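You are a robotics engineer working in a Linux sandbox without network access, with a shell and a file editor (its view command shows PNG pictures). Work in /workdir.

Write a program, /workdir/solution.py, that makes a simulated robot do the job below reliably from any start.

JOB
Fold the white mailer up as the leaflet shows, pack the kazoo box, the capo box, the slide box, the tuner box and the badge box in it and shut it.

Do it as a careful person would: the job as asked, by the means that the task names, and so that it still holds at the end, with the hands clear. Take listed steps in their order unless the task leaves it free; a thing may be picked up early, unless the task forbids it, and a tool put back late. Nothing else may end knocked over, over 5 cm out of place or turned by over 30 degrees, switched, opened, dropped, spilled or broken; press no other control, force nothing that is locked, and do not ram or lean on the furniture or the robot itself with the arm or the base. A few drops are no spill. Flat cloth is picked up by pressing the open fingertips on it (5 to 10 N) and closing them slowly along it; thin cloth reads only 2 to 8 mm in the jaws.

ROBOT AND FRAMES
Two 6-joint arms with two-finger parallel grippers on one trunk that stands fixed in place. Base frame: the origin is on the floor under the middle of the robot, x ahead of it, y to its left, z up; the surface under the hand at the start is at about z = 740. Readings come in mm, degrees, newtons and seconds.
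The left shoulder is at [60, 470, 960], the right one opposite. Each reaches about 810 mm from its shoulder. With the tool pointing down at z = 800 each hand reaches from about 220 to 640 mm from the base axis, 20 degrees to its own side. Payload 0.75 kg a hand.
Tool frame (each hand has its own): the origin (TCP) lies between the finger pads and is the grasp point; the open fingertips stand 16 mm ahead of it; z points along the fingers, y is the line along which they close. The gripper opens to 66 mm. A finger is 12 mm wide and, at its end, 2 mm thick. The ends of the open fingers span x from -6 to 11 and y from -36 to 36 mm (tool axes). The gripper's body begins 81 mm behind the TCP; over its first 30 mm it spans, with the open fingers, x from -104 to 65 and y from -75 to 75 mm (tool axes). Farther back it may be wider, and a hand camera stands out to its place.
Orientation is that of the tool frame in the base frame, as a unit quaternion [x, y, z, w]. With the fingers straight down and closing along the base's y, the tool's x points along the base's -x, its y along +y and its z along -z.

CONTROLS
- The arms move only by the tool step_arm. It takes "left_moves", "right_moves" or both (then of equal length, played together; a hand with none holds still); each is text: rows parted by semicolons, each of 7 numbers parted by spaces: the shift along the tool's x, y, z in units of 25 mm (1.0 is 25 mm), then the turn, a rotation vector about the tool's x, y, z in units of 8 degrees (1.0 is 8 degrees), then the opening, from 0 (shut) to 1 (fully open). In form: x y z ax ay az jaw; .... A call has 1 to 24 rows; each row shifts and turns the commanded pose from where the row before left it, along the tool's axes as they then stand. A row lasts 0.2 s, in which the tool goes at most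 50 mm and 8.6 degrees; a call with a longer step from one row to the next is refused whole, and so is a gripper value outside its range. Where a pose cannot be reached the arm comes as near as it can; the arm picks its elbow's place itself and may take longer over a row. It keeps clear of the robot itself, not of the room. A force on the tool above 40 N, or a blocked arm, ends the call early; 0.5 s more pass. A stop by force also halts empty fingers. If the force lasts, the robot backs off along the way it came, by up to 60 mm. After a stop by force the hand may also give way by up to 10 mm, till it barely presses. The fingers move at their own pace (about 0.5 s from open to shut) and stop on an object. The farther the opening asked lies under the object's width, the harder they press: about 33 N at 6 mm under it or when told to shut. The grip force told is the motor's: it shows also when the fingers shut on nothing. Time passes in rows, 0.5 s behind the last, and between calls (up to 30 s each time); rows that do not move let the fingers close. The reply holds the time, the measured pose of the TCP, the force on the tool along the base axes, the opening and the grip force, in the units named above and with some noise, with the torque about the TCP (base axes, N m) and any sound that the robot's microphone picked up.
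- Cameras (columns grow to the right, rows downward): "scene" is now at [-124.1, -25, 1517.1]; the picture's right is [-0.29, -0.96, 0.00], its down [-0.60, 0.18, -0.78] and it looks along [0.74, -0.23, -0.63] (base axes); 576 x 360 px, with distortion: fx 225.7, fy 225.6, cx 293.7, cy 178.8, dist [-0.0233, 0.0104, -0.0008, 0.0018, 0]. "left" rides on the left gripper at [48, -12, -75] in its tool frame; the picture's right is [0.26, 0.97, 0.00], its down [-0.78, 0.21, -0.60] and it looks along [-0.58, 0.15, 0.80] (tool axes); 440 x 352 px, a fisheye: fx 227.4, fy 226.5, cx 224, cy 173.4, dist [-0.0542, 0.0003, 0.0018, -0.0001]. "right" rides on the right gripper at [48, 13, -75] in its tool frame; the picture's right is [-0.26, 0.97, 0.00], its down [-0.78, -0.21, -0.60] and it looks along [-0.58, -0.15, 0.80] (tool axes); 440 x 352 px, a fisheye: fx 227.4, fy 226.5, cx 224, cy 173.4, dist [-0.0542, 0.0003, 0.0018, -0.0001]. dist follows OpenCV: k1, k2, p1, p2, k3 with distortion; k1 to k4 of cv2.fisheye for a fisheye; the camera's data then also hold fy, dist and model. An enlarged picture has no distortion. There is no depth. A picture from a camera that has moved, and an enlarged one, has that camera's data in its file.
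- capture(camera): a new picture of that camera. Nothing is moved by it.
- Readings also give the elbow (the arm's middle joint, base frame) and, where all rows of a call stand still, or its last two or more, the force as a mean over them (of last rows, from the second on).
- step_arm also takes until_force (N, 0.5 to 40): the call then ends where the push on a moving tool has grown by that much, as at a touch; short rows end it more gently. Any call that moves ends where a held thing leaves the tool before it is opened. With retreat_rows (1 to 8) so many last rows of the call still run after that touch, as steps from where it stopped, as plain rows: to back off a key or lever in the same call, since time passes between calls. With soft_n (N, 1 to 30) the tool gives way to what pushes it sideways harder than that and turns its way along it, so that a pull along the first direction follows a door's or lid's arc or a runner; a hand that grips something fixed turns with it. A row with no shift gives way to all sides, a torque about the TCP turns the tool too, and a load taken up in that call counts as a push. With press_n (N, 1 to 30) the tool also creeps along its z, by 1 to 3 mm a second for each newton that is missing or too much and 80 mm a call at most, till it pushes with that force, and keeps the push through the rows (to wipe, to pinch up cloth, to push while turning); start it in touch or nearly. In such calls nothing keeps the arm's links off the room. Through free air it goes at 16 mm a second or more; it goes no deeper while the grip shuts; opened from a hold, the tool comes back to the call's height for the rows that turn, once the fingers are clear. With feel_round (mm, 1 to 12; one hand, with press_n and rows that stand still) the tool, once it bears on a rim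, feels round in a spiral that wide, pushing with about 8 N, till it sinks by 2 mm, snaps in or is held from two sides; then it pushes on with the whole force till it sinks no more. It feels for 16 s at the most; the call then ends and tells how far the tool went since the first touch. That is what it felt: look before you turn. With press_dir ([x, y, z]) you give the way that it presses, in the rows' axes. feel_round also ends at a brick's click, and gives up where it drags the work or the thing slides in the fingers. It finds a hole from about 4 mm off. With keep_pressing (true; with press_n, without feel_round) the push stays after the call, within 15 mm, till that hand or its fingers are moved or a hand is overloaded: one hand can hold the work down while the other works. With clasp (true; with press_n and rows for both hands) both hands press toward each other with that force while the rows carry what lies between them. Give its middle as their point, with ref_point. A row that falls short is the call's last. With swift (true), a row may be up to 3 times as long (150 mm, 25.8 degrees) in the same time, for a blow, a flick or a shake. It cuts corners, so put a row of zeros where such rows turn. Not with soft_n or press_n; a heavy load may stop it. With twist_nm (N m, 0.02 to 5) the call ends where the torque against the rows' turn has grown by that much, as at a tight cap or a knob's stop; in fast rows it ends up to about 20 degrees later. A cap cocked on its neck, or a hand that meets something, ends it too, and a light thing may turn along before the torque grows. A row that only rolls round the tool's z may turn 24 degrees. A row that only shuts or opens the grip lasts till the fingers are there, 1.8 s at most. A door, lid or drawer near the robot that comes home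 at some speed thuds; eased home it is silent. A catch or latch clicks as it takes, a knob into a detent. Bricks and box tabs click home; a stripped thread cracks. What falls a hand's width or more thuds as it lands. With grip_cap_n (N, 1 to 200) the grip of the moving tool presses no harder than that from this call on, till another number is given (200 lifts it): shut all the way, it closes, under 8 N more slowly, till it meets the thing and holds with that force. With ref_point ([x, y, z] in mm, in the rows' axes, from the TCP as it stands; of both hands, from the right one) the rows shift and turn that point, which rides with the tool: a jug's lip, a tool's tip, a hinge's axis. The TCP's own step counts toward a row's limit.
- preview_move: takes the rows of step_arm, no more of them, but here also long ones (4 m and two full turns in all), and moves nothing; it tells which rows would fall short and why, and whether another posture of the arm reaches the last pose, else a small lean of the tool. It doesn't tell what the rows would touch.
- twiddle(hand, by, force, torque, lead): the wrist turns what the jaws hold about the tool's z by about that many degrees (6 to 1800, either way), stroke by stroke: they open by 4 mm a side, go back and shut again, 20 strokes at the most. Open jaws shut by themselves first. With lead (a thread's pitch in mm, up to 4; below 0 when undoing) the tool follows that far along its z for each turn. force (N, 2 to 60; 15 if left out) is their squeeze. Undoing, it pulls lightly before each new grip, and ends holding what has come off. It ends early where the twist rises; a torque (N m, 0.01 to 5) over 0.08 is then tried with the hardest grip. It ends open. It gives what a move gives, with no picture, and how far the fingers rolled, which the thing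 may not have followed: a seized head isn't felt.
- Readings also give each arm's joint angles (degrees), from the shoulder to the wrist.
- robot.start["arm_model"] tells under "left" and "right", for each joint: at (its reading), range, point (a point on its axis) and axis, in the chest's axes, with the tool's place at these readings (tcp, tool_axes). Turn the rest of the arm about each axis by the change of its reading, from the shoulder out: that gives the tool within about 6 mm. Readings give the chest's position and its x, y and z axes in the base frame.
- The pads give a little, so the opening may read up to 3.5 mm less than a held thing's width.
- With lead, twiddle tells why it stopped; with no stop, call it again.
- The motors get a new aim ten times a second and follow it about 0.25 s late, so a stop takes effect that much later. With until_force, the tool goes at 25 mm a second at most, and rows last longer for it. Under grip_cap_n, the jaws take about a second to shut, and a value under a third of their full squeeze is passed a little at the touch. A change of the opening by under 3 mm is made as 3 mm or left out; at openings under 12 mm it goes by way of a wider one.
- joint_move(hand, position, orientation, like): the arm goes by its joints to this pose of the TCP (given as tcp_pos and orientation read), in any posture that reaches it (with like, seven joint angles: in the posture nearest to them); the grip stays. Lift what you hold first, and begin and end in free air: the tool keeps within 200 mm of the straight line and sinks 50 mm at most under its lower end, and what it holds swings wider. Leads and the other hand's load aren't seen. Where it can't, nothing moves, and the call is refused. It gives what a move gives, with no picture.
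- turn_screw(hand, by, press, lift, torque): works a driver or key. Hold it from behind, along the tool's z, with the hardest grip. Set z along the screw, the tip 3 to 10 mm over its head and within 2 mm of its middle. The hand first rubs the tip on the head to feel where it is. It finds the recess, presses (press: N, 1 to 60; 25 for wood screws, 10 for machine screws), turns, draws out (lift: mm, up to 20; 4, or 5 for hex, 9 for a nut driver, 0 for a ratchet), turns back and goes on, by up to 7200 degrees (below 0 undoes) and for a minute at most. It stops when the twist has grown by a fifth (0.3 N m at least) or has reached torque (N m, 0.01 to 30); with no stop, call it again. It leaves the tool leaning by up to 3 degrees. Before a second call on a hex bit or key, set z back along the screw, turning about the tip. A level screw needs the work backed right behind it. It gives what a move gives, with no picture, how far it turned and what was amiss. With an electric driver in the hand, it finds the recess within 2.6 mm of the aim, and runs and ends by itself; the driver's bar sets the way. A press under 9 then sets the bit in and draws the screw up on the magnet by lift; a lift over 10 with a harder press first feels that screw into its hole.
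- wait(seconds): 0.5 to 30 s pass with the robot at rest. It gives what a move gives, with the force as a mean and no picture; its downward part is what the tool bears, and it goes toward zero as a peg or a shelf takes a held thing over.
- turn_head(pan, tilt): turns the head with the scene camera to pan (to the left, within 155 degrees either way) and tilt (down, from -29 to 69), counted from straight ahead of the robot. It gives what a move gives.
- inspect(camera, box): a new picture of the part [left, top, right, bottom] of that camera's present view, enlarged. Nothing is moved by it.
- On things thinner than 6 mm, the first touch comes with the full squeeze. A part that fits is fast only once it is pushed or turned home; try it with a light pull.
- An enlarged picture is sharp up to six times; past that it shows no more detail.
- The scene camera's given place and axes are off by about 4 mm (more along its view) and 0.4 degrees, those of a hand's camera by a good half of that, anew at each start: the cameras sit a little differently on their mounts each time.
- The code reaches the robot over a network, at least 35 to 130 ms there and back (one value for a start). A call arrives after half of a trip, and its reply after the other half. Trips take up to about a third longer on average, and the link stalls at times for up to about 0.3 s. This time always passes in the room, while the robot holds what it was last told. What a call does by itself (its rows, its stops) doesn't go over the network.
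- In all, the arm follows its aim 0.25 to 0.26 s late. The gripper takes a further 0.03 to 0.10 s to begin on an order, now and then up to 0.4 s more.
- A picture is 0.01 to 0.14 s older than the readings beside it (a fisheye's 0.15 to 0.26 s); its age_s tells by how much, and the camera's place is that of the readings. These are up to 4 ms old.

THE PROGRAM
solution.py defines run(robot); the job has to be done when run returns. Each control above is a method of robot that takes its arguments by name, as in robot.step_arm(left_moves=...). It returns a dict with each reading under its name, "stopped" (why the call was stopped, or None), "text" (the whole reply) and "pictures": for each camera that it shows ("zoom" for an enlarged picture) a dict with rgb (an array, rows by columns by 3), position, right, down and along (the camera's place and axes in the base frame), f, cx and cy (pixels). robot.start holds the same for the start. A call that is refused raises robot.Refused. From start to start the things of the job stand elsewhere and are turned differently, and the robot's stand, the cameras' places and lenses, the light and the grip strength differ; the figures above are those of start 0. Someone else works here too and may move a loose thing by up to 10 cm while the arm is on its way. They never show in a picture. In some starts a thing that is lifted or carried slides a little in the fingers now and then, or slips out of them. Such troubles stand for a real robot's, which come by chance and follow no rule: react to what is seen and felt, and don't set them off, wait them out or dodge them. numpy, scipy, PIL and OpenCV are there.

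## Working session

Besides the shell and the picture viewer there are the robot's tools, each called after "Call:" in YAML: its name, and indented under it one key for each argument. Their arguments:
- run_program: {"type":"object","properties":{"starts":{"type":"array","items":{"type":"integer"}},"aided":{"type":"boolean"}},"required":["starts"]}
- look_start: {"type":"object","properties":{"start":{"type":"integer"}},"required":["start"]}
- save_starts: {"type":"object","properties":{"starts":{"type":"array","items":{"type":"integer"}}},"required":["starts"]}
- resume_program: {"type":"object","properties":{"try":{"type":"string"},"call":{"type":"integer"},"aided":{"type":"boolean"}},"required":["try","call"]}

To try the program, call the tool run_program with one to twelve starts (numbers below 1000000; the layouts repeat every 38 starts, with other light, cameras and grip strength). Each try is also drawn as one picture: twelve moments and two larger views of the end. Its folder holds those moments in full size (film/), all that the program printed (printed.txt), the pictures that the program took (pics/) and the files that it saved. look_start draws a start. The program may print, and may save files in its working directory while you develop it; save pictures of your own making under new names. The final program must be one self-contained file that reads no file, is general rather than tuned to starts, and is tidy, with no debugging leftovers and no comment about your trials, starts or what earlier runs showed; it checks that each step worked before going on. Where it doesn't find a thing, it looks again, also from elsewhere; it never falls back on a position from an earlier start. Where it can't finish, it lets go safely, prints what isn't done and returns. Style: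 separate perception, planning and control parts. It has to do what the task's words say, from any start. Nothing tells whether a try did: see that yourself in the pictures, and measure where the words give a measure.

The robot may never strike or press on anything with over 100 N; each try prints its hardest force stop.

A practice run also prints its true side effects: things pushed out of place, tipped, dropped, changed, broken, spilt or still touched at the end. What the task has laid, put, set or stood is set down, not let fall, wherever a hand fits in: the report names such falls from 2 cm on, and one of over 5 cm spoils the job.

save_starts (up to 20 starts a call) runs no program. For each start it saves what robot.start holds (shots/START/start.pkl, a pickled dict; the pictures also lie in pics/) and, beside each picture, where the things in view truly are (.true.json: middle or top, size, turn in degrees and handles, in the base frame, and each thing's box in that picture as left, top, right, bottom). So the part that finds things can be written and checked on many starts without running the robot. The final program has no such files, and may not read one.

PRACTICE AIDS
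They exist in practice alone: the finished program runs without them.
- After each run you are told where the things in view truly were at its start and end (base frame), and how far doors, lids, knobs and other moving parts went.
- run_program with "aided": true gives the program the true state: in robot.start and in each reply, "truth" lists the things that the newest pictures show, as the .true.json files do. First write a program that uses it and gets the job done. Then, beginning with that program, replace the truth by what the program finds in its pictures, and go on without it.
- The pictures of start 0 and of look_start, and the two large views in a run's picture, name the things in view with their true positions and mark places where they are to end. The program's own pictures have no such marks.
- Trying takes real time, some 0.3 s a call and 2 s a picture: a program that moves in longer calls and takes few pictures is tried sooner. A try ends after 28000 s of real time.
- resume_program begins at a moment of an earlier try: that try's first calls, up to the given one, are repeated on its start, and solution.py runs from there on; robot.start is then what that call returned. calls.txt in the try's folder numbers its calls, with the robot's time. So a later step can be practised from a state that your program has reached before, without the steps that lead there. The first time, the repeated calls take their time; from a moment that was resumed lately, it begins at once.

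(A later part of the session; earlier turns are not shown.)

```bash
cd /workdir; cat src/e2_strokes.py
```

```text
# ======================================================================================================
# Planning: the strokes of the hands, in the mailer's frame
# ======================================================================================================

AMPLE = 12.0        # leeway beyond which a place or variant is no better
LID_CREASED = 20


def leaning(angle, toward):
    """A finger direction that is turned from straight down toward a level direction."""
    return toward * sind(angle) - Z * cosd(angle)


class Stroke:
    """One hand's way of doing one thing to the mailer. It has variants, of which the first are preferred."""
    hand, variants = RIGHT, [1, -1]
    base, variant, arm = np.eye(4), None, None

    def keys(self):
        """Poses that outline the stroke."""
        raise NotImplementedError

    def merits(self, arms, room, poses):
        """The leeway of each variant for each pose of the mailer."""
        self.base, paths = np.eye(4), []
        for self.variant in self.variants:
            paths.append(self.keys())
        paths = np.array(paths)
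        grazing = apply(paths, HAND_CORNERS)[..., 2].min((1, 2)) < 2
        leeway = in_batches(lambda some: ease(arms[self.hand], room, some[:, None, None] @ paths), poses, 200)
        return np.minimum(leeway, AMPLE) - 100 * grazing - 0.4 * np.arange(len(paths)) / 2

    def bind(self, arms, room, pose):
        """Picks the best variant, and from now on gives poses in the base frame."""
        merits = self.merits(arms, room, pose[None])[0]
        self.base, self.variant, self.arm = pose, self.variants[merits.argmax()], arms[self.hand]
        return self


class Straddle(Stroke):
    """One finger pins the card inside a hinge while the other takes the panel by its edge and folds it.

    A low panel is lifted by leaning the hand with the edge stuck to the outer finger; a steep one is pushed over.
    The path is a list of (lean, opening). In a section across the hinge, u runs inward from it.
    """
    variants = [(sign, roll) for roll in (0, 8, -8, 16, -16, 24, -24) for sign in (1, -1)]
    FLAT, STEEP, LANDING_LEAN = 7, 43, -6.5

    def __init__(self, crease, angle):
        self.hinge, self.length, self.angle = hinge_frame(crease.panel), crease.length, angle
        self.flat, self.lifting = angle < self.FLAT, angle < self.STEEP
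        if self.flat:
            self.variants = self.variants[:6]
        self.pin = min(64 + self.edge(angle)[0], self.length + 9)
        if self.lifting:
            self.pin = min(self.pin - 2.5, crease.widest_pin)
            self.path = self.lifting_path(crease.first_lean if self.flat else crease.lean)
        else:
            self.path = self.pushing_path(crease.overbend)

    def edge(self, angle, face=-1):
        """The section point of the panel's free edge, on its outer (-1) or inner (1) face."""
        return np.array([-self.length * cosd(angle) + face * CARD / 2 * sind(angle),
                         CARD / 2 + self.length * sind(angle) + face * CARD / 2 * cosd(angle)])

    def lifting_path(self, last_lean):
        lean = np.arange(0, last_lean + 0.1, 1.5)
        height = max(self.length * sind(self.angle) - CARD, 0)
        u, z = self.pin + height * sind(lean), CARD / 2 + height * cosd(lean)
        along = z * sind(lean) - u * cosd(lean)
        opening = np.sqrt(np.maximum(along ** 2 - u ** 2 - z ** 2 + self.length ** 2, 0)) - along - 0.087 * height
        return list(zip(lean, np.minimum(opening, FULL_OPENING)))

    def pushing_path(self, last_angle):
        path, pin, radius = [], np.array([self.pin, CARD]), min(0.62 * self.length, 0.75 * self.pin)

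        def from_finger(point, lean):
            return (point - pin) @ [-cosd(lean), sind(lean)], (point - pin) @ [sind(lean), cosd(lean)]

        def gap(angle, lean):
            across, up = from_finger(self.edge(angle, 1), lean)
            return across + 0.087 * up

        for angle in np.arange(self.angle, last_angle + 0.1, 3.0):
            outward = -np.array([sind(angle), cosd(angle)])
            touch = np.array([-radius * cosd(angle), CARD / 2 + radius * sind(angle)]) + CARD / 2 * outward - pin
            lean = np.clip(min((angle - max(self.angle, 60)) * 0.8, atand(touch[1], -touch[0])), 0, 46)
            while angle > 120 and gap(angle, lean) < 2 and lean < 46:
                lean += 0.5
            if angle > 120 and gap(angle, lean) < 0:
                break
            across, up = from_finger(self.edge(angle), lean)
            opening = across - 0.087 * max(up, 0) if angle - lean < 95 else (
                (CARD / 2 - outward @ [self.pin, CARD / 2]) / (outward @ [-cosd(lean), sind(lean)]))
            path.append((lean, min(opening, FULL_OPENING)))
        return path

    def pad(self, opening):
        """The part of the inner finger that bears on the card."""
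        sign, roll = self.variant
        return fingertip(sign, opening) - 6 * np.sign(roll) * X

    def at(self, lean=0.0, opening=FULL_OPENING, z=1.0, back=0.0):
        sign, roll = self.variant
        R = pointing(np.zeros(3), leaning(lean, -X), sign * X)[:3, :3] @ spin(1, roll)
        return self.base @ self.hinge @ frame(R, np.array([self.pin - back, 0, z]) - R @ self.pad(opening))

    def inward(self):
        return (self.base @ self.hinge)[:3, 0]

    def on_outer_finger(self, lean):
        return self.at(lean, z=max(-2 - FULL_OPENING * sind(lean), 1))

    def start_at(self, lean):
        """Makes the path begin at the lean at which both fingers were felt to bear."""
        self.path = [(a + lean + 1.5, opening) for a, opening in self.path]

    def clear_path(self):
        """The path, as far as the arm can follow it and the gripper's body stays off the table."""
        poses = np.array([self.at(*step) for step in self.path])
        clear = (apply(poses, HAND_CORNERS)[..., 2].min(1) > TABLE + 5) & (joint_leeway(joint_path(self.arm, poses)) > -1)
        clear[:4] = True
        path = np.array(self.path)[np.logical_and.accumulate(clear)]
        return path if self.lifting else self.gradual([(0, FULL_OPENING), *path])

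    def way_back(self, path, pose, opening):
        """From where the hand has got to on the path, to the open hand nearly upright."""
        lean = atand(-self.inward() @ pose[:3, 2], -pose[2, 2])
        if self.lifting:
            steps = [(lean, d) for d in np.arange(min(opening, 65), FULL_OPENING, 3)]
            steps += [(a, FULL_OPENING) for a in np.arange(lean, 5, -5)]
        else:
            steps = [(lean, opening)] + [(a, d) for a, d in path[::-2] if d > opening]
        return self.gradual([(min(a, 45 + d / 8), d) for a, d in steps + [(steps[-1][0], FULL_OPENING)]])

    @staticmethod
    def gradual(steps):
        """More steps where the jaws would move faster than the arm can make up for."""
        return np.vstack([steps[0]] + [np.linspace(a, b, int(abs(a[1] - b[1]) / 3.5) + 2)[1:] for a, b in zip(steps, steps[1:])])

    def keys(self):
        steps = [step for step in self.path if step[0] < 47]
        first = self.LANDING_LEAN if self.flat else 0
        return [self.at(first, z=85), self.at(first, z=4)] + [self.at(*steps[i]) for i in (len(steps) // 3, 2 * len(steps) // 3, -1)]


class EarRoll(Stroke):
    """Pinches an ear from above and swings it far in, past where it is to rest."""
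    OVERBEND, RADIUS, DEPTH, WALL = 158, 42, 13, 83

    def __init__(self, side, end, angles):
        self.name, self.wall, self.side, self.end = f'{side} {end} ear', f'{side} wall', SIDES[side], -1 if end == 'front' else 1
        self.angle = angles[self.name]
        held = np.array([self.side * (156.8 - self.DEPTH / 2), self.end * (EAR_Y + self.RADIUS), CARD / 2])
        drawn = apply(folded(self.name, angles), held) - apply(folded(self.name, {**angles, self.wall: self.WALL}), held)
        self.drawn = shift(*drawn[:2])

    def at(self, angle, depth=DEPTH):
        point = np.array([self.side * (156.8 - depth), self.end * (EAR_Y + self.RADIUS), CARD / 2])
        return (self.base @ self.drawn @ folded(self.name, {self.wall: self.WALL, self.name: angle})
                @ pointing(point, -self.side * X, self.variant * Z))

    def keys(self):
        return [self.at(self.angle, -50)] + [self.at(a) for a in np.linspace(self.angle, self.OVERBEND, 5)]


class WallGrip(Stroke):
    """Pinches a side wall from above, to hold or to move the whole mailer."""
    variants = [(sign, lean) for lean in (0, 15, -15, 30, -30) for sign in (1, -1)]
    DEPTH = 23

    def __init__(self, side, y, angle, stations, last_angle=None):
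        self.name, self.side, self.y, self.angle = f'{side} wall', SIDES[side], y, angle
        self.stations, self.last_angle = stations, last_angle or angle

    def at(self, angle=None, depth=DEPTH, moved=np.eye(4)):
        sign, lean = self.variant
        point = np.array([self.side * (SIDE_X + SIDE_LENGTH - depth), self.y, CARD / 2])
        return (self.base @ moved @ folded(self.name, {self.name: self.angle if angle is None else angle})
                @ pointing(point, -self.side * X * cosd(lean) - Y * sind(lean), sign * Z))

    def keeps_off(self, card):
        """Drops the variants in which the hand's body would touch the card, and tells whether any are left."""
        clear = []
        for self.variant in self.variants:
            if (card.query(apply(self.at(), HAND_SPHERES[:, :3]))[0] > HAND_SPHERES[:, 3]).all():
                clear.append(self.variant)
        self.variants = clear
        return bool(clear)

    def keys(self):
        last = self.at(self.last_angle, moved=self.stations[-1])
        return [shift(z=65) @ self.at(), *(self.at(moved=moved) for moved in self.stations), last, shift(z=65) @ last]


class Drag(Stroke):
    """Slides the flat blank with shut fingertips pressed on its base."""
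    variants = [(heading, lean) for lean in (0, 25, -25) for heading in (0, 90, 180, 270)]

    def __init__(self, stations):
        self.stations = stations

    def at(self, moved, z):
        heading, lean = self.variant
        R = spin(2, heading)
        return self.base @ moved @ pointing(np.array([0, 70, z]), leaning(lean, R @ X), R @ Y)

    def keys(self):
        return [self.at(self.stations[0], 80), self.at(self.stations[-1], 80)] + [self.at(moved, 4) for moved in self.stations]


class FrontRoll(Stroke):
    """The shut left fingers get under the creased end, lift the front wall and push the inner wall over it.

    They push close to the top of the wall, so that the first of the two hinges there is creased the more.
    Meanwhile the right hand may slide the tray toward the left arm. Steps are (u, z, share of the slide).
    """
    hand, variants = LEFT, [1]
    ALONG, LEAN, ROLLED = 72, 33, 55
    LEAVE = [(26, 70, 1), (10, 84, 1), (-60, 120, 1)]

    def __init__(self, wall, curl, slide):
        self.slide = slide
        if curl > self.ROLLED:      # rolled before and sprung back
            self.approach = [(-110, 115, 0), (-70, 85, 0), self.over(wall, 10, 0)]
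            self.lift = [self.over(wall, 60, 0), self.over(wall, 90, 0)] + [
                self.over(wall + share * (88 - wall), 100, share) for share in (0.25, 0.5, 0.75, 1)]
            self.turn_in = [((5, 8), [self.over(91, 90)])]
        else:
            end_u, end_z = -53 - 61 * cosd(curl), CARD / 2 + 61 * sind(curl)
            touch = min(end_u - 5 + (end_z - 7.8) * 0.445, -100)
            self.approach = [(-135, 100, 0), (-130, 40, 0), (touch - 15, 5.5, 0)]
            self.lift = [(touch + 3, 5.5, 0), (touch + 11, 17, 0)] + self.arc(22, 82)
            self.turn_in = [((6, 2), [(0, 73, 1), (9, 73, 1), self.over(90, 40)]), ((8, 9), [self.over(90, a) for a in (55, 70)])]
        self.turn_in.append(((0, 10), [self.over(90, 88)]))

    @staticmethod
    def arc(first, last):
        angle = np.arange(first, last + 1, 10)
        radius = np.interp(angle, [20, 32, 60], [88, 78, 71])
        return list(zip(-radius * cosd(angle), CARD / 2 + radius * sind(angle), np.interp(angle, [32, 62, 82], [0, 0.6, 1])))

    @staticmethod
    def over(wall, angle, share=1):
        """A step on a small circle round the top of the front wall."""
        return -53 * cosd(wall) - 24 * cosd(wall + angle), CARD / 2 + 53 * sind(wall) + 24 * sind(wall + angle), share

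    def inward(self):
        return self.base[:3, 1]

    def fine_steps(self, steps):
        return np.vstack([np.linspace(a, b, int(norm(np.subtract(a, b) * [1, 1, self.slide]) / 5) + 2)[1:]
                          for a, b in zip(steps, steps[1:])])

    def moved(self, share):
        return shift(y=-self.slide * share)

    def at(self, u, z, share):
        return (self.base @ self.moved(share) @ hinge_frame('front wall')
                @ pointing(np.array([u, -self.ALONG, z]), leaning(self.LEAN, X), Y))

    def keys(self):
        return [self.at(*step) for step in self.approach + self.lift[3::2] + [steps[-1] for _, steps in self.turn_in]]


class TuckIn(Stroke):
    """Straddles the front wall and draws the inner wall down against it. Steps are (u, z, lean, opening)."""
    variants = [-1]
    ALONG = -50
    HOVER = [(65, 125, 25, 66), (42, 90, 25, 66)]
    LAND = [(42, 90, 25, 66), (43, 68, 25, 66), (44, 48, 25, 64), (40, 35, 24, 58), (34, 26, 22, 50)]
    DRAW = [(34, 26, 22, 50), (27, 19, 14, 36), (18, 15, 6, 21), (9, 14, 0, 9)]

    def __init__(self, slide=0):
        self.moved = shift(y=-slide)

    def at(self, u, z, lean, opening):
        return self.base @ self.moved @ hinge_frame('front wall') @ pointing(
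            np.array([u, -self.ALONG, z]), leaning(lean, -X), self.variant * X, fingertip(self.variant, opening))

    def rebase(self, pose):
        self.base, self.moved = pose, np.eye(4)

    def astride(self, u, z):
        return self.at(u, z, 0, -1)

    def path(self, steps):
        """The poses and openings for one row after the other."""
        steps = np.vstack([np.linspace(a, b, 5)[1:] for a, b in zip(steps, steps[1:])])
        return [self.at(*step) for step in steps], steps[:, 3]

    def wedged(self, lean):
        """The inner fingertip at the foot of the inner wall, and the outer finger against the top of the front wall."""
        return self.at(9, 11, lean, 9 * cosd(lean) + 44 * sind(lean))

    def keys(self):
        return [self.at(*step) for step in self.HOVER + self.DRAW[::2]] + [self.astride(14, 100), self.wedged(20)]


class TopPress(Stroke):
    """The shut fingertips press on top of the double wall, which drives its tabs home in their slots."""
    variants = [(along, lean, sign) for lean in (0, 8) for along in (0, 40, -40) for sign in (1, -1)]

    def at(self, z):
        along, lean, sign = self.variant
        return self.base @ hinge_frame('front wall') @ pointing(np.array([7, along, z]), leaning(lean, -X), sign * Y)

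    def keys(self):
        return [self.at(120), self.at(52)]


class Clamp(Stroke):
    """The left hand holds the tray down by its near wall."""
    hand, variants = LEFT, [1]

    def at(self, depth, back=0):
        return self.base @ pointing(np.array([SIDE_X, -35 - back, 53.5 - depth]), leaning(42, Y), X)

    def keys(self):
        return [self.at(-70, 30), self.at(20), self.at(-40, 120)]


class EarFlatten(Stroke):
    """Sweeps a back ear flat against its side wall, so that it springs back to a right angle."""
    variants = [-1]
    OVERBEND = 184

    def __init__(self, side, angle):
        self.side, self.name, self.wall, self.angle = SIDES[side], f'{side} back ear', f'{side} wall', angle

    def at(self, angle, up=0):
        point = apply(folded(self.name, {self.wall: 89, self.name: angle}), [self.side * 156.8, EAR_Y + 40, -8])
        return self.base @ pointing(point + up * Z, leaning(15, -Y), self.variant * X, TIP - 18 * Z)

    def keys(self):
        return [self.at(self.angle - 16, 70)] + [self.at(a) for a in np.linspace(self.angle - 16, self.OVERBEND, 3)]


class LidLift(Stroke):
    """Pinches the tuck flap and swings the lid up by it, which creases the back wall."""
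    variants = [(sign, lean) for lean in (0, 15, 30, 40) for sign in (1, -1)]
    TOP, RELEASE = 95, 33

    def __init__(self, angles):
        self.flap, self.start = angles['flap'], angles['back wall']

    def at(self, angle, depth=18):
        sign, lean = self.variant
        angles = {'back wall': min(angle, 90), 'lid': max(angle - 90, 0), 'flap': self.flap - 12 * min(angle / 70, 1)}
        tension = folded('back wall', {'back wall': angle})[:3, 1] * 2 * min(angle / 20, 1)
        return self.base @ shift(*tension) @ folded('flap', angles) @ pointing(
            np.array([0, FLAP_Y + FLAP_LENGTH - depth, CARD / 2]), -X * sind(lean) - Y * cosd(lean), sign * Z)

    def keys(self):
        return [self.at(0, -55)] + [self.at(a) for a in (0, 25, 50, 65, 78, 90, self.TOP + 3)]


class LidPush(Stroke):
    """The right fingers push the lid over from behind; in the end they part, and one of them backs up the tray.

    Steps are (back wall angle, lid angle, distance along the lid, lean of the hand, distance off the lid).
    """
    ALONG, HEEL = 12, 38
    RAISE = [(35, 2, 145, 70), (50, 4, 145, 66), (62, 6, 140, 62), (80, 8, 120, 60)]
    BEND, LOWER = [(88, 14, 70, 58), (91, 28, 60, 45)], [(92, 50, 58, 25), (91, 60, 55, 20)]

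    def at(self, wall, lid, distance, lean, off=0, opening=0):
        point = apply(folded('lid', {'back wall': wall, 'lid': lid}), [self.ALONG, LID_Y + distance, -off])
        return self.base @ pointing(point, leaning(lean, -Y), self.variant * leaning(90 + lean, -Y),
                                    fingertip(self.variant, opening))

    def astride(self, lid):
        """The open hand with one fingertip on the lid and the other against the back wall."""
        distances = span(40, 70, 0.25)
        ahead = apply(folded('lid', {'back wall': 90, 'lid': lid}), grid([0], LID_Y + distances, [0])) - [0, BACK_Y + 2, self.HEEL]
        i = np.abs(norm(ahead) - FULL_OPENING - 1).argmin()
        return self.at(90, lid, distances[i], atand(ahead[i, 2], -ahead[i, 1]), opening=FULL_OPENING)

    def felt_at(self, pose):
        """Takes the back wall to be where the rear fingertip has met it."""
        heel = apply(inverse(self.base) @ pose, fingertip(-self.variant, FULL_OPENING))
        self.base = self.base @ shift(y=heel[1] - BACK_Y - 2)

    def plan(self, wall, lid):
        """The poses of the approach, and the parts of the sweep. A creased lid is pushed at its hinge first."""
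        if lid > LID_CREASED:
            wall = max(wall, 45)
            approach = [(wall, lid, 90, 60, 70), (wall, lid, 20, 60, 35), (wall, lid, 6, 60, 10)]
            sweep = [[(a, lid, 6, 60) for a in span(wall, 92, 10)], [(92, lid, 30, 45), *self.LOWER]]
        else:
            approach = [(wall, lid, 270, 70, 20), (wall, lid, 215, 70, 30), (wall, lid, 145, 70, 15)]
            sweep = [[step for step in self.RAISE if step[0] > min(wall + lid, 79)], self.BEND, self.LOWER]
        approach = [self.at(*step) for step in approach]
        return [shift(z=60) @ approach[0], *approach], [[self.at(*step) for step in part] for part in sweep]

    def keys(self):
        approach, sweep = self.plan(30, 0)
        return approach + [part[-1] for part in sweep] + [self.astride(60), self.astride(82), shift(z=70) @ self.astride(82)]


class FlapTuck(Stroke):
    """The shut left fingers back up the tray, steer the tuck flap in behind the front wall and press the lid home.

    Steps are (lid angle, flap angle, distance down the flap).
    """
    hand, variants = LEFT, [1]
    STEER = [(60, 110, 26), (68, 112, 25), (74, 116, 24), (78, 116, 21), (82, 100, 14)]

    def point(self, y, z):
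        return self.base @ pointing(np.array([LidPush.ALONG, y, z]), leaning(48, Y), X, TIP + 3 * X)

    def at(self, lid, flap, distance, off=0):
        point = apply(folded('flap', {'back wall': 90, 'lid': lid, 'flap': flap}), [LidPush.ALONG, FLAP_Y + distance, -off])
        return self.base @ pointing(point, leaning(52, Y), X, TIP + 3 * X)

    def felt_at(self, pose):
        """Takes the front wall to be where the fingertips have met it."""
        self.base = self.base @ shift(y=apply(inverse(self.base) @ pose, TIP + 3 * X)[1] - FRONT_Y + 2)

    def keys(self):
        return [self.point(-150, 110), self.point(-95, 30), self.point(-150, 50), self.at(60, 60, 26, 25),
                self.at(*self.STEER[0]), self.at(*self.STEER[-1]), self.point(-58, 53)]


class Packing(Stroke):
    """Stands for putting things anywhere in the tray."""

    def keys(self):
        return [self.base @ pointing(np.array([x, y, z]), -Z, self.variant * X)
                for x, y in ((-68, 5), (62, -32), (62, 38)) for z in (9, 85)]
```

```bash
cd /workdir; cat src/f_control.py; wc runs/097_*/notes.txt; ls runs/097_start6
```

```text
# ======================================================================================================
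# Control: moving the soft arms
# ======================================================================================================

class Arm:
    """What an arm is meant to do, and the command that makes its soft joints do it."""

    def __init__(self, hand, reply):
        self.hand = hand
        self.kinematics, self.camera_seat, self.camera_white = Kinematics(hand), np.eye(4), None
        self.opening = FULL_OPENING
        self.push, self.push_at = np.zeros(3), TIP
        self.rest_at(read_joints(reply, hand))
        self.sent = self.command(self.goal)

    def rest_at(self, q):
        self.goal, self.heading, self.trim = q, np.zeros(6), np.zeros(6)

    def command(self, q):
        """Leads the wanted posture by the joints' sag and dead band, and by the give that makes the push."""
        point = apply(tool_pose(self.hand, q), self.push_at)
        give = SAG * gravity_torques(self.hand, q) - joint_torques(self.hand, q, point, self.push) / STIFFNESS
        return q - give + self.heading * (DEAD_BAND + DEAD_BAND_PER_LOAD * np.abs(give)) + self.trim

    def advance(self, q):
        self.heading = np.clip(self.heading + (q - self.goal) / 0.12, -1, 1)
        self.goal = q
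        return self.command(q)

    def rows_needed(self, command):
        step = inverse(tool_pose(self.hand, self.sent)) @ tool_pose(self.hand, command)
        return int(max(norm(step[:3, 3]) / 46, norm(turn_vector(step)) / 8)) + 1

    def row(self, command, opening):
        step = inverse(tool_pose(self.hand, self.sent)) @ tool_pose(self.hand, command)
        self.sent, self.opening = command, float(np.clip(opening, 0, FULL_OPENING))
        return ' '.join(f'{v:.5f}' for v in (*step[:3, 3] / 25, *turn_vector(step) / 8, self.opening / FULL_OPENING))


class Rig:
    """The robot, moved in true poses."""
    ROWS_PER_CALL = 24

    def __init__(self, robot):
        self.robot, self.reply = robot, robot.start
        self.arms = {hand: Arm(hand, robot.start) for hand in SIDE}
        self.clicks = 0

    def call(self, name, **arguments):
        try:
            reply = getattr(self.robot, name)(**arguments)
        except self.robot.Refused as refusal:
            raise Setback(f'{name} was refused: {refusal}') from refusal
        if 'left_tcp_pos' in reply:
            self.reply = reply
        self.clicks += str(reply.get('heard') or '').count('click')
        return reply

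    def picture(self, camera, box=None):
        if box is None:
            return self.call('capture', camera=camera)['pictures'][camera]
        return self.call('inspect', camera=camera, box=[int(v) for v in box])['pictures']['zoom']

    def hand_shot(self, hand):
        """A picture from a hand's camera, with the camera's pose as calibrated."""
        shot = Shot(self.picture(hand))
        shot.pose = self.pose(hand) @ inverse(read_pose(self.reply, hand)) @ shot.pose @ self.arms[hand].camera_seat
        return shot

    def joints(self, hand):
        return read_joints(self.reply, hand)

    def pose(self, hand):
        return self.arms[hand].kinematics.pose(self.joints(hand))

    def goal(self, hand):
        return self.arms[hand].kinematics.pose(self.arms[hand].goal)

    def opening(self, hand):
        return self.reply[hand + '_opening']

    def anchor(self, hand):
        """Makes the robot's commanded pose known again, after a stop has changed it."""
        arm = self.arms[hand]
        arm.push = np.zeros(3)
        arm.rest_at(self.joints(hand))
        arm.sent = arm.command(arm.goal)
        pose = tool_pose(hand, arm.sent)
        try:
            self.call('joint_move', hand=hand, position=pose[:3, 3].tolist(), like=np.insert(arm.sent, 2, 0).tolist(),
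                      orientation=Rotation.from_matrix(pose[:3, :3]).as_quat().tolist())
        except Setback:
            arm.sent = arm.goal

    def play(self, paths, openings=None, **options):
        """Plays joint paths of one or both hands together; openings gives each hand's at every step."""
        count = max(len(path) for path in paths.values())
        paths = {hand: list(path) + [path[-1]] * (count - len(path)) for hand, path in paths.items()}
        openings = {hand: np.broadcast_to((openings or {}).get(hand, self.arms[hand].opening), count) for hand in paths}
        for hand, path in paths.items():
            if not (joint_leeway(np.array(path)) > -8).all() or np.abs(np.diff([self.arms[hand].goal, *path], axis=0)).max() > 90:
                raise Setback(f'the {hand} arm cannot follow the path')
        rows, steps = {hand: [] for hand in paths}, []
        for i in range(count):
            moves = {hand: (self.arms[hand].sent, self.arms[hand].advance(path[i])) for hand, path in paths.items()}
            parts = max(self.arms[hand].rows_needed(end) for hand, (_, end) in moves.items())
            for hand, (start, end) in moves.items():
                rows[hand] += [self.arms[hand].row(q, openings[hand][i]) for q in np.linspace(start, end, parts + 1)[1:]]
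            steps += [i] * parts
        for first in range(0, len(steps), self.ROWS_PER_CALL):
            moves = {hand + '_moves': ';'.join(rows[hand][first:first + self.ROWS_PER_CALL]) for hand in paths}
            reply = self.call('step_arm', **moves, **options)
            trouble = reply['stopped'] or ('out of reach' in reply['text'] and 'out of reach')
            if not trouble:
                continue
            pushes = {hand: self.arms[hand].push for hand in paths}
            for hand in paths:
                self.anchor(hand)
            if 'left the tool' not in trouble:
                raise Setback(trouble[:90])
            row = re.search(r'row (\d+)', trouble)
            done = min(steps[min(first + (int(row.group(1)) if row else 1), len(steps) - 1)], count - 1)
            for hand in paths:
                self.arms[hand].push = pushes[hand]
            return self.play({hand: path[done:] for hand, path in paths.items()},
                             {hand: values[done:] for hand, values in openings.items()}, **options)

    def follow(self, hand, poses, opening=None, **options):
        """One row for each pose."""
        self.play({hand: self.arms[hand].kinematics.joints(np.array(poses))},
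                  None if opening is None else {hand: opening}, **options)

    def follow_both(self, poses):
        self.play({hand: self.arms[hand].kinematics.joints(np.array(poses[hand])) for hand in poses})

    def line(self, hand, *goals, step=12, angle=6, opening=None):
        """Straight lines through the goals, at most step mm and angle degrees a row."""
        self.follow(hand, glide(self.goal(hand), goals, step, angle), opening)

    def lines(self, goals, step):
        """Both hands along straight lines, leaving and arriving together."""
        count = max(len(glide(self.goal(hand), [goal], step)) for hand, goal in goals.items())
        paths = {}
        for hand, goal in goals.items():
            arm = self.arms[hand]
            paths[hand] = np.linspace(arm.goal, arm.kinematics.joints(goal), count + 1)[1:]
        self.play(paths)

    def grip(self, hand, opening, force=None, rows=3):
        cap = {} if force is None else {'grip_cap_n': force}
        self.play({hand: [self.arms[hand].goal] * rows}, {hand: opening}, **cap)

    def bear(self, hand, force, at=TIP, sideways=0):
        """From the next move on, the hand presses down with this force."""
        self.arms[hand].push, self.arms[hand].push_at = sideways - force * Z, at

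    def touch_down(self, hand, force, at):
        """Presses down till the motors tell of this force, and takes the height reached for the goal.

        Returns how far that lies above the former goal, and the push that keeps up the force there.
        """
        arm, push = self.arms[hand], 0.0
        for _ in range(7):
            lack = force - self.reply[hand + '_contact_force'][2]
            if lack < 2.5:
                break
            push += min(0.8 * lack, 11)
            self.bear(hand, push, at)
            self.play({hand: [arm.goal]})
        tips = [fingertip(side, self.opening(hand)) for side in (1, -1)]
        rise = apply(self.pose(hand), tips)[:, 2].min() - apply(self.goal(hand), tips)[:, 2].min()
        arm.goal = arm.kinematics.joints(shift(z=rise) @ self.goal(hand))
        push = np.clip(push + rise / compliance(hand, arm.goal, at), force - 16, force + 3)
        self.bear(hand, push, at)
        return rise, push

    def settle(self, hand, tries=2):
        """Corrects what the joints still lack of their goal."""
        arm = self.arms[hand]
        for _ in range(tries):
            miss = inverse(self.goal(hand)) @ self.pose(hand)
            if norm(apply(miss, TIP) - TIP) < 1.2 and norm(turn_vector(miss)) < 0.6:
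                return
            lack = arm.goal - self.joints(hand)
            lack[np.abs(lack) < 0.06] = 0
            arm.trim = arm.trim + 0.7 * lack * (lack * arm.heading > 0.9 * np.abs(lack))
            arm.heading = np.where(lack != 0, np.sign(lack), arm.heading)
            self.play({hand: [arm.goal]})
  162  1345  6986 runs/097_start0/notes.txt
  128   947  5209 runs/097_start11/notes.txt
  230  2217 11065 runs/097_start21/notes.txt
  351  2391 14706 runs/097_start6/notes.txt
  871  6900 37966 total
calls.txt
ck.pkl
film
film.png
fixed.pkl
hands.pkl
looks.pkl
notes.txt
pics
printed.txt
solution.py
```

```bash
cd /workdir; cut -c1-150 runs/097_start6/notes.txt | sed -n 1,260p
```

```text
  look 58 (295,-418,155.9)  
calibrated right True [-0.8  0.2 -0.   2.6 -0.8 -1.7] @59 12 views 0.20 px [218.1 212.8 197.3]
  look 105 (295,-418,155.9)  
calibrated left True [ 0.1  0.6  0.1  0.3  3.4 -1.9] @106 9 views 0.19 px [192.4 181.3 162.3]
fold far wall @106 t=164
  look 108 (295,-418,155.8)  
  touch rise -1.2 push 22 reads 27 in 3
  level -1.5
  look 130 (293,-417,155.2) fw=5 
  hand 132 far wall 6 -> 6 true 5
fold far wall @132 t=197
  touch rise -1.1 push 23 reads 27 in 3
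  level -1.5
  look 154 (285,-412,154.7) fw=14 
  hand 156 far wall 15 -> 14 true 14
fold far wall @156 t=226
  touch rise -1.7 push 18 reads 22 in 3
  look 170 (275,-407,154.5) fw=29 
  hand 172 far wall 32 -> 30 true 29
fold far wall @172 t=253
  touch rise -1.6 push 19 reads 22 in 3
  look 186 (275,-406,154.5) fw=55 
  hand 188 far wall 52 -> 55 true 55
fold far wall @188 t=280
  touch rise -1.9 push 11 reads 19 in 2
  look 202 (269,-403,154.8) fw=75 
  hand 204 far wall 72 -> 74 true 75
fold far wall @204 t=310
  touch rise -1.7 push 15 reads 19 in 2
  look 217 (259,-400,156.3) fw=84 ffe=-7 fbe=-7 
  hand 219 far wall 83 -> 84 true 84
move_mailer [ 401. -414.  188.] @219 t=338
  look 231 (402,-416,188.1) ffe=-5 
move_mailer [ 401. -414.  188.] @232 t=363
  look 245 (401,-412,188.2)  
move_mailer [ 401. -414.  188.] @246 t=387
  look 258 (403,-415,188.1)  
move_mailer [ 401. -414.  188.] @259 t=405
  look 270 (402,-412,188.3)  
move_mailer [ 401. -414.  188.] @271 t=421
  look 282 (401,-415,188.1)  
fold near wall @283 t=444
  look 285 (401,-415,188.4)  ERR [ 0.1 -0.7 -0.2] {'wt': -5}
  touch rise -0.5 push 15 reads 26 in 3
  level -1.5
  look 309 (407,-416,188.5)  unclear ERR [-0.3  0.2 -0.1] {'wt': -6}
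  look 312 (407,-416,188.5)  unclear 
SETBACK the near wall stands at 1 degrees only
let_go @313 t=485
  look 314 (407,-416,188.5)  
move_mailer [ 401. -414.  188.] @315 t=485
  look 317 (407,-416,188.3) ffe=-1 
  look 327 (402,-416,188.3) ffe=-3 
move_mailer [ 401. -414.  188.] @328 t=509
  look 338 (403,-415,188.2)  
move_mailer [ 401. -414.  188.] @339 t=525
  look 351 (404,-416,187.9)  
move_mailer [ 401. -414.  188.] @352 t=542
  look 364 (403,-412,188.2)  
move_mailer [ 401. -414.  188.] @365 t=560
  look 378 (402,-417,188.1)  
move_mailer [ 401. -414.  188.] @379 t=585
  look 392 (402,-414,188.1)  
move_mailer [ 401. -414.  188.] @393 t=610
  look 405 (402,-413,188.2)  
move_mailer [ 401. -414.  188.] @406 t=628
  look 419 (402,-415,188.1)  
move_mailer [ 401. -414.  188.] @420 t=653
  look 433 (402,-415,188.1)  
move_mailer [ 401. -414.  188.] @434 t=678
  look 445 (403,-415,188.3)  
move_mailer [ 401. -414.  188.] @446 t=694
  look 458 (401,-414,188.4)  
move_mailer [ 401. -414.  188.] @459 t=710
  look 471 (402,-414,188.2)  
move_mailer [ 401. -414.  188.] @472 t=728
  look 484 (403,-414,188.2)  
move_mailer [ 401. -414.  188.] @485 t=745
  look 495 (402,-414,188.3)  
move_mailer [ 401. -414.  188.] @496 t=759
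  look 507 (401,-415,188.1)  
move_mailer [ 401. -414.  188.] @508 t=776
  look 521 (403,-415,188.1)  
move_mailer [ 401. -414.  188.] @522 t=800
  look 535 (401,-416,188.2)  
move_mailer [ 401. -414.  188.] @536 t=824
  look 549 (401,-416,188.5)  
move_mailer [ 401. -414.  188.] @550 t=847
  look 562 (404,-416,188.3)  
move_mailer [ 401. -414.  188.] @563 t=865
  look 574 (402,-416,188.3)  
move_mailer [ 401. -414.  188.] @575 t=887
  look 585 (402,-416,188.5)  
move_mailer [ 401. -414.  188.] @586 t=902
  look 598 (404,-414,188.1)  
move_mailer [ 401. -414.  188.] @599 t=918
  look 610 (403,-415,188.1)  
move_mailer [ 401. -414.  188.] @611 t=934
  look 623 (401,-416,188.2)  
move_mailer [ 401. -414.  188.] @624 t=952
  look 636 (402,-416,188.3)  
move_mailer [ 401. -414.  188.] @637 t=976
  look 650 (403,-414,188.1)  
move_mailer [ 401. -414.  188.] @651 t=1000
  look 663 (401,-414,188.2)  
move_mailer [ 401. -414.  188.] @664 t=1016
  look 676 (402,-414,188.2)  
move_mailer [ 401. -414.  188.] @677 t=1035
  look 689 (404,-417,188.1)  
move_mailer [ 401. -414.  188.] @690 t=1051
  look 701 (402,-416,188.3)  
move_mailer [ 401. -414.  188.] @702 t=1068
  look 713 (404,-414,188.1)  
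move_mailer [ 401. -414.  188.] @714 t=1084
  look 724 (401,-415,188.5)  
move_mailer [ 401. -414.  188.] @725 t=1101
  look 737 (403,-415,188.1)  
move_mailer [ 401. -414.  188.] @738 t=1119
  look 748 (402,-416,188.3)  
move_mailer [ 401. -414.  188.] @749 t=1134
  look 761 (402,-413,188.1)  
move_mailer [ 401. -414.  188.] @762 t=1151
  look 774 (404,-416,188.2)  
move_mailer [ 401. -414.  188.] @775 t=1170
  look 786 (402,-416,188.2)  
move_mailer [ 401. -414.  188.] @787 t=1186
  look 799 (402,-414,188.2)  
move_mailer [ 401. -414.  188.] @800 t=1203
  look 811 (401,-417,188.3)  
move_mailer [ 401. -414.  188.] @812 t=1219
  look 825 (402,-415,188.4)  
move_mailer [ 401. -414.  188.] @826 t=1244
  look 837 (402,-415,188.5)  
move_mailer [ 401. -414.  188.] @838 t=1267
  look 850 (402,-417,188.0)  
fold near wall @851 t=1285
  look 854 (402,-417,188.3)  ERR [-0.4 -0.6 -0.1] {'wt': -6}
  touch rise -0.6 push 31 reads 35 in 5
  level -1.5
STOP call 877 stopped in row 9 (right hand): the force on the tool passed its limit at 40 N (the readings are from after the
  look 881 (402,-416,188.3)  unclear ERR [ 0.4 -0.4 -0.1] {'wt': -6}
  look 884 (402,-416,188.3)  unclear 
SETBACK the near wall stands at 1 degrees only
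let_go @885 t=1326
  look 886 (402,-416,188.3)  
move_mailer [ 401. -414.  188.] @887 t=1326
  look 889 (402,-416,188.0)  
  look 900 (404,-416,187.9)  
move_mailer [ 401. -414.  188.] @901 t=1348
  look 913 (402,-416,188.2)  
move_mailer [ 401. -414.  188.] @914 t=1365
  look 925 (401,-415,188.5)  
move_mailer [ 401. -414.  188.] @926 t=1383
  look 935 (403,-415,188.1)  
move_mailer [ 401. -414.  188.] @936 t=1398
  look 945 (403,-415,188.2)  
move_mailer [ 401. -414.  188.] @946 t=1412
  look 955 (401,-414,188.3)  
move_mailer [ 401. -414.  188.] @956 t=1428
  look 967 (402,-415,188.2)  
move_mailer [ 401. -414.  188.] @968 t=1445
  look 978 (402,-415,187.9)  
fold near wall @979 t=1461
  look 982 (402,-415,188.2)  
  touch rise -0.5 push 28 reads 34 in 4
  level -1.5
STOP call 1004 stopped in row 1 (right hand): the force on the tool passed its limit at 44 N (the readings are from after the
SETBACK stopped in row 1 (right hand): the force on the tool passed its limit at 44 N (the reading
let_go @1005 t=1495
  look 1009 (405,-413,188.1) nw=14 ERR [ 0.3 -0.6 -0.2] {'FW': 4, 'nw': -13}
move_mailer [ 401. -414.  188.] @1010 t=1505
  look 1012 (405,-413,187.8) ffe=-1 ERR [ 0.3 -0.6  0.2] {'FW': 4}
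  look 1024 (401,-414,188.5) ffe=-3 
move_mailer [ 401. -399.  188.] @1025 t=1530
  look 1037 (402,-401,188.5)  ERR [-0.3  0.1  0.2] {'FW': 5}
fold near wall @1038 t=1555
  look 1040 (402,-401,188.9)  ERR [-0.2 -0.1 -0.2] {'FW': 5, 'wt': -9, 'nw': -13}
  touch rise -0.4 push 26 reads 30 in 3
  level -1.5
  look 1062 (408,-400,188.9) nw=20 unclear ERR [-0.  -0.8 -0.1] {'wt': -6}
  look 1065 (408,-400,188.8)  unclear 
move_mailer [ 392. -384.  190.] @1066 t=1597
  look 1068 (408,-400,188.6) ffe=3 
  look 1080 (392,-384,190.5) ffe=-2 ERR [-0.4 -0.5  0.2] {'FW': 5}
fold near wall @1081 t=1622
  look 1083 (392,-384,190.8)  ERR [-0.2 -0.3 -0.1] {'FW': 5, 'wt': -9}
  touch rise -1.7 push 20 reads 24 in 3
  look 1096 (403,-384,190.1) nw=33 unclear ERR [-0.3 -0.6 -0.1] {'FW': 5, 'wt': -9}
  look 1099 (403,-384,190.0)  unclear 
move_mailer [ 389. -384.  190.] @1100 t=1658
  look 1102 (403,-384,189.8)  ERR [-0.4 -0.6  0.2] {'FW': 5}
  look 1113 (390,-384,190.3)  ERR [ 0.3 -0.3  0.2] {'FW': 4}
fold near wall @1114 t=1681
  look 1117 (390,-384,190.5)  ERR [ 0.4 -0.3 -0.1] {'FW': 4, 'wt': -8}
  touch rise -1.5 push 23 reads 21 in 3
  look 1131 (391,-384,190.4) nw=56 unclear ERR [ 0.1 -0.1 -0.1] {'FW': 4, 'wt': -7}
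  look 1134 (391,-384,190.3)  
fold near wall @1135 t=1725
  look 1137 (391,-384,190.4)  ERR [ 0.3 -0.2 -0.2] {'wt': -5}
  touch rise -1.4 push 20 reads 18 in 3
  look 1152 (393,-384,190.4) nw=79 nfe=-8 nbe=-8 ERR [ 0.4  0.2 -0. ] {'wt': -6}
fold near wall @1153 t=1762
  touch rise -1.3 push 22 reads 20 in 3
STOP call 1164 stopped in row 9 (right hand): the force on the tool passed its limit at 45 N (the readings are from after the
  look 1168 (397,-383,190.0) nw=85 nfe=-12 nbe=-12 
fold_ear far back ear @1169 t=1791
  look 1172 (397,-383,189.8)  
  look 1184 (400,-384,189.1) fbe=78 
fold_ear near back ear @1185 t=1828
  look 1187 (400,-384,189.5)  
  look 1199 (400,-380,191.2) nw=82 nbe=78 
move_mailer [ 350. -375.  190.] @1200 t=1861
  look 1202 (400,-380,191.1)  
  look 1211 (352,-376,190.6) fw=84 ERR [ 0.2 -0.4  0.1] {'wt': -6}
fold_ear far front ear @1212 t=1880
  look 1215 (352,-376,190.5)  ERR [ 0.4 -0.3  0.1] {'wt': -5}
  look 1227 (356,-379,192.5) ffe=78 ERR [ 1.1 -0.4 -0. ] {'wt': -6}
move_mailer [ 350. -489.  158.] @1228 t=1918
  look 1230 (356,-379,192.4)  
  look 1242 (351,-489,158.0) fw=85 
fold_ear near front ear @1243 t=1941
  look 1245 (351,-489,158.2)  ERR [-0.2 -0.3  0.1] {'wt': -6}
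  look 1257 (342,-493,154.0) nfe=76 
fold wall top @1258 t=1970
  look 1260 (342,-493,154.0)  
  touch rise -1.2 push 26 reads 29 in 3
  level -2.5
  look 1281 (341,-496,154.7) wt=12 
fold wall top @1282 t=2002
  touch rise -1.5 push 20 reads 23 in 3
  look 1294 (340,-500,154.9) wt=19 
move_mailer [ 383.  -340.5  188. ] @1295 t=2028
  look 1297 (340,-500,154.7)  
  look 1308 (384,-342,188.5)  
roll_front_wall @1309 t=2050
  look 1313 (384,-342,188.9)  
    L 1322 0 19 -0 t0 [-126.    9.] [-13.   4.]
    L 1324 0 19 -0 t0 [-125.    8.] [5. 2.]
    L 1326 0 19 -0 t0 [-127.    6.] [0. 2.]
    L 1329 64 52 7 t0 [-13.  75.] [16. -0.]
  look 1330 (372,-260,187.0) FW=64 wt=52 iw=7 nw=81 nfe=84 ffe=83 ERR [ 4.7  0.1 -0.7] {}
    L 1334 86 45 5 t0 [14. 75.] [-22.   1.]
    L 1336 91 52 9 t0 [23. 69.] [-23.   8.]
    L 1338 90 61 12 t0 [24. 66.] [-13.  12.]
    L 1340 90 62 12 t0 [25. 65.] [-13.  11.]
    L 1342 89 76 14 t0 [24. 61.] [-7. 14.]
    L 1344 88 77 17 t0 [24. 59.] [-13.  20.]
    L 1346 85 88 32 t0 [25. 57.] [15. 22.]
    L 1348 87 83 59 t0 [24. 44.] [3. 9.]
  look 1351 (371,-252,188.0) FW=88 wt=87 iw=55 nw=91 nfe=90 fw=90 ffe=90 unclear ERR [ 1.7 -0.6  0.1] {'ffe': -12} tilt 1
tuck_in @1352 t=2102
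    1357 88 97 45 t1  in 37,23 out -10,42 l21 d50 g0 F3,2
    1360 89 93 68 t0  in 19,21 out -2,21 l0 d20 g24 F10,14
    1362 89 92 69 t0  in 19,21 out -2,21 l0 d20 g24 F9,14
SETBACK the inner wall has slipped away
let_go @1362 t=2125
  look 1368 (373,-257,187.4) FW=50 wt=57 iw=36 nw=84 nfe=83 fw=84 ffe=82 
roll_front_wall @1375 t=2140
  look 1379 (373,-257,187.5)  
    L 1388 50 57 36 t0 [-45.  67.] [-13.   1.]
```

```bash
cd /workdir; cut -c1-150 runs/097_start6/notes.txt | sed -n 260,360p
```

```text
    L 1388 50 57 36 t0 [-45.  67.] [-13.   1.]
    L 1390 50 57 36 t0 [-44.  65.] [-13.   2.]
    L 1392 50 57 36 t0 [-43.  65.] [13. -2.]
    L 1394 83 62 37 t0 [25. 62.] [-20.   6.]
  look 1395 (373,-258,187.5) FW=83 wt=61 nfe=110 ffe=88 unclear ERR [0.1 0.4 0. ] {'nfe': -35, 'ffe': -10}
    L 1399 84 62 48 t0 [27. 57.] [-18.   6.]
    L 1401 85 62 56 t0 [25. 55.] [22.  6.]
    L 1403 85 64 56 t0 [25. 54.] [18.  4.]
    L 1405 84 68 48 t0 [23. 55.] [5. 2.]
  look 1408 (373,-257,187.5) wt=68 iw=47 nw=87 nfe=89 fw=87 unclear 
tuck_in @1409 t=2183
    1416 87 82 55 t0  in 39,23 out -8,42 l22 d50 g1 F4,5
    1419 89 83 83 t0  in 16,21 out -2,21 l0 d17 g21 F10,14
    1421 89 83 84 t0  in 15,21 out -3,21 l0 d17 g20 F9,14
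SETBACK the inner wall has slipped away
let_go @1421 t=2206
  look 1427 (374,-258,187.3) FW=51 wt=57 iw=44 nw=85 nfe=83 fw=84 ffe=82 unclear 
  look 1435 (374,-258,187.3)  unclear 
roll_front_wall @1442 t=2221
  look 1446 (374,-258,187.5)  
    L 1455 50 57 44 t0 [-45.  67.] [-13.   2.]
    L 1457 50 57 44 t0 [-45.  64.] [-12.   1.]
    L 1459 50 57 44 t0 [-45.  64.] [-13.   1.]
    L 1461 74 60 44 t0 [20. 62.] [14.  0.]
  look 1462 (370,-219,186.9) FW=74 wt=60 nfe=104 ffe=99 ERR [-0.2 -0.1 -0.2] {'nfe': -29, 'ffe': -18}
    L 1466 74 67 50 t0 [22. 56.] [-16.   8.]
    L 1468 74 67 50 t0 [22. 56.] [18.  6.]
    L 1470 74 67 50 t0 [21. 56.] [17.  6.]
    L 1472 74 67 50 t0 [21. 56.] [7. 2.]
  look 1475 (369,-216,187.0) wt=67 iw=50 nw=91 nfe=89 fw=91 ffe=89 unclear 
SETBACK the front wall stands at 70 degrees only
let_go @1476 t=2270
  look 1482 (369,-218,187.2) FW=51 wt=57 iw=44 nw=85 nfe=83 ffe=83 unclear 
  look 1490 (369,-218,187.2)  unclear 
move_mailer [ 380. -315.  186.] @1497 t=2290
  look 1499 (369,-218,187.5) fw=84 
  look 1511 (381,-315,187.0)  
roll_front_wall @1512 t=2320
    L 1523 50 57 44 t0 [-45.  67.] [-20.   2.]
    L 1525 50 57 44 t0 [-45.  65.] [6. 2.]
    L 1527 50 57 44 t0 [-46.  63.] [21. -3.]
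SETBACK the left arm cannot follow the path
let_go @1527 t=2340
  look 1535 (382,-314,186.8) nw=82 nfe=81 
roll_front_wall @1536 t=2359
  look 1540 (382,-314,187.1)  
    L 1548 50 57 44 t0 [-47.  68.] [-19.   1.]
    L 1550 50 57 44 t0 [-45.  64.] [-20.   1.]
    L 1552 50 57 44 t0 [-45.  64.] [15. -4.]
SETBACK the left arm cannot follow the path
let_go @1552 t=2382
  look 1560 (381,-314,186.8)  
move_mailer [ 380.  -295.5  188. ] @1561 t=2401
  look 1563 (381,-314,186.9)  
  look 1573 (382,-296,187.8) nw=85 nfe=83 
roll_front_wall @1574 t=2420
    L 1584 49 57 44 t0 [-47.  66.] [-17.   2.]
    L 1586 49 57 44 t0 [-47.  62.] [-9.  3.]
    L 1588 49 57 44 t0 [-48.  60.] [ 9. -4.]
    L 1590 76 60 44 t0 [21. 62.] [20.  1.]
  look 1591 (379,-257,187.2) FW=76 wt=60 nfe=106 ffe=101 unclear ERR [ 0.5  0.1 -0.2] {'nfe': -27}
    L 1595 74 66 51 t0 [23. 56.] [-20.   7.]
    L 1597 74 66 51 t0 [23. 56.] [24.  6.]
    L 1599 74 66 51 t0 [22. 55.] [22.  6.]
    L 1601 74 66 51 t0 [22. 56.] [-2.  1.]
  look 1604 (379,-254,187.2) FW=74 wt=66 iw=51 nw=91 nfe=89 fw=90 ffe=89 unclear 
SETBACK the front wall stands at 72 degrees only
let_go @1605 t=2456
  look 1611 (379,-255,187.4) FW=51 wt=57 iw=44 nw=85 nfe=83 fw=88 ffe=83 unclear 
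  look 1619 (379,-255,187.4)  unclear 
move_mailer [ 377. -315.  190.] @1626 t=2476
  look 1628 (379,-255,187.5) fw=84 
  look 1640 (379,-314,190.9)  
move_mailer [ 380. -315.  186.] @1641 t=2506
  look 1652 (382,-315,186.5)  
roll_front_wall @1653 t=2522
    L 1664 50 57 44 t0 [-46.  66.] [-18.   1.]
    L 1666 50 57 44 t0 [-45.  64.] [-18.   2.]
    L 1668 50 57 44 t0 [-49.  57.] [-6.  3.]
SETBACK the left arm cannot follow the path
let_go @1668 t=2543
  look 1676 (382,-315,186.4) nw=82 nfe=81 
move_mailer [ 383. -315.  186.] @1677 t=2562
  look 1679 (382,-315,186.3)  
  look 1690 (386,-314,186.4) nw=85 nfe=83 
roll_front_wall @1691 t=2581
    L 1700 50 57 44 t0 [-45.  66.] [-19.   1.]
    L 1702 50 57 44 t0 [-44.  64.] [22. -5.]
    L 1704 50 57 44 t0 [-45.  63.] [16. -3.]
SETBACK the left arm cannot follow the path
let_go @1704 t=2599
end 1711 cpu 261
```

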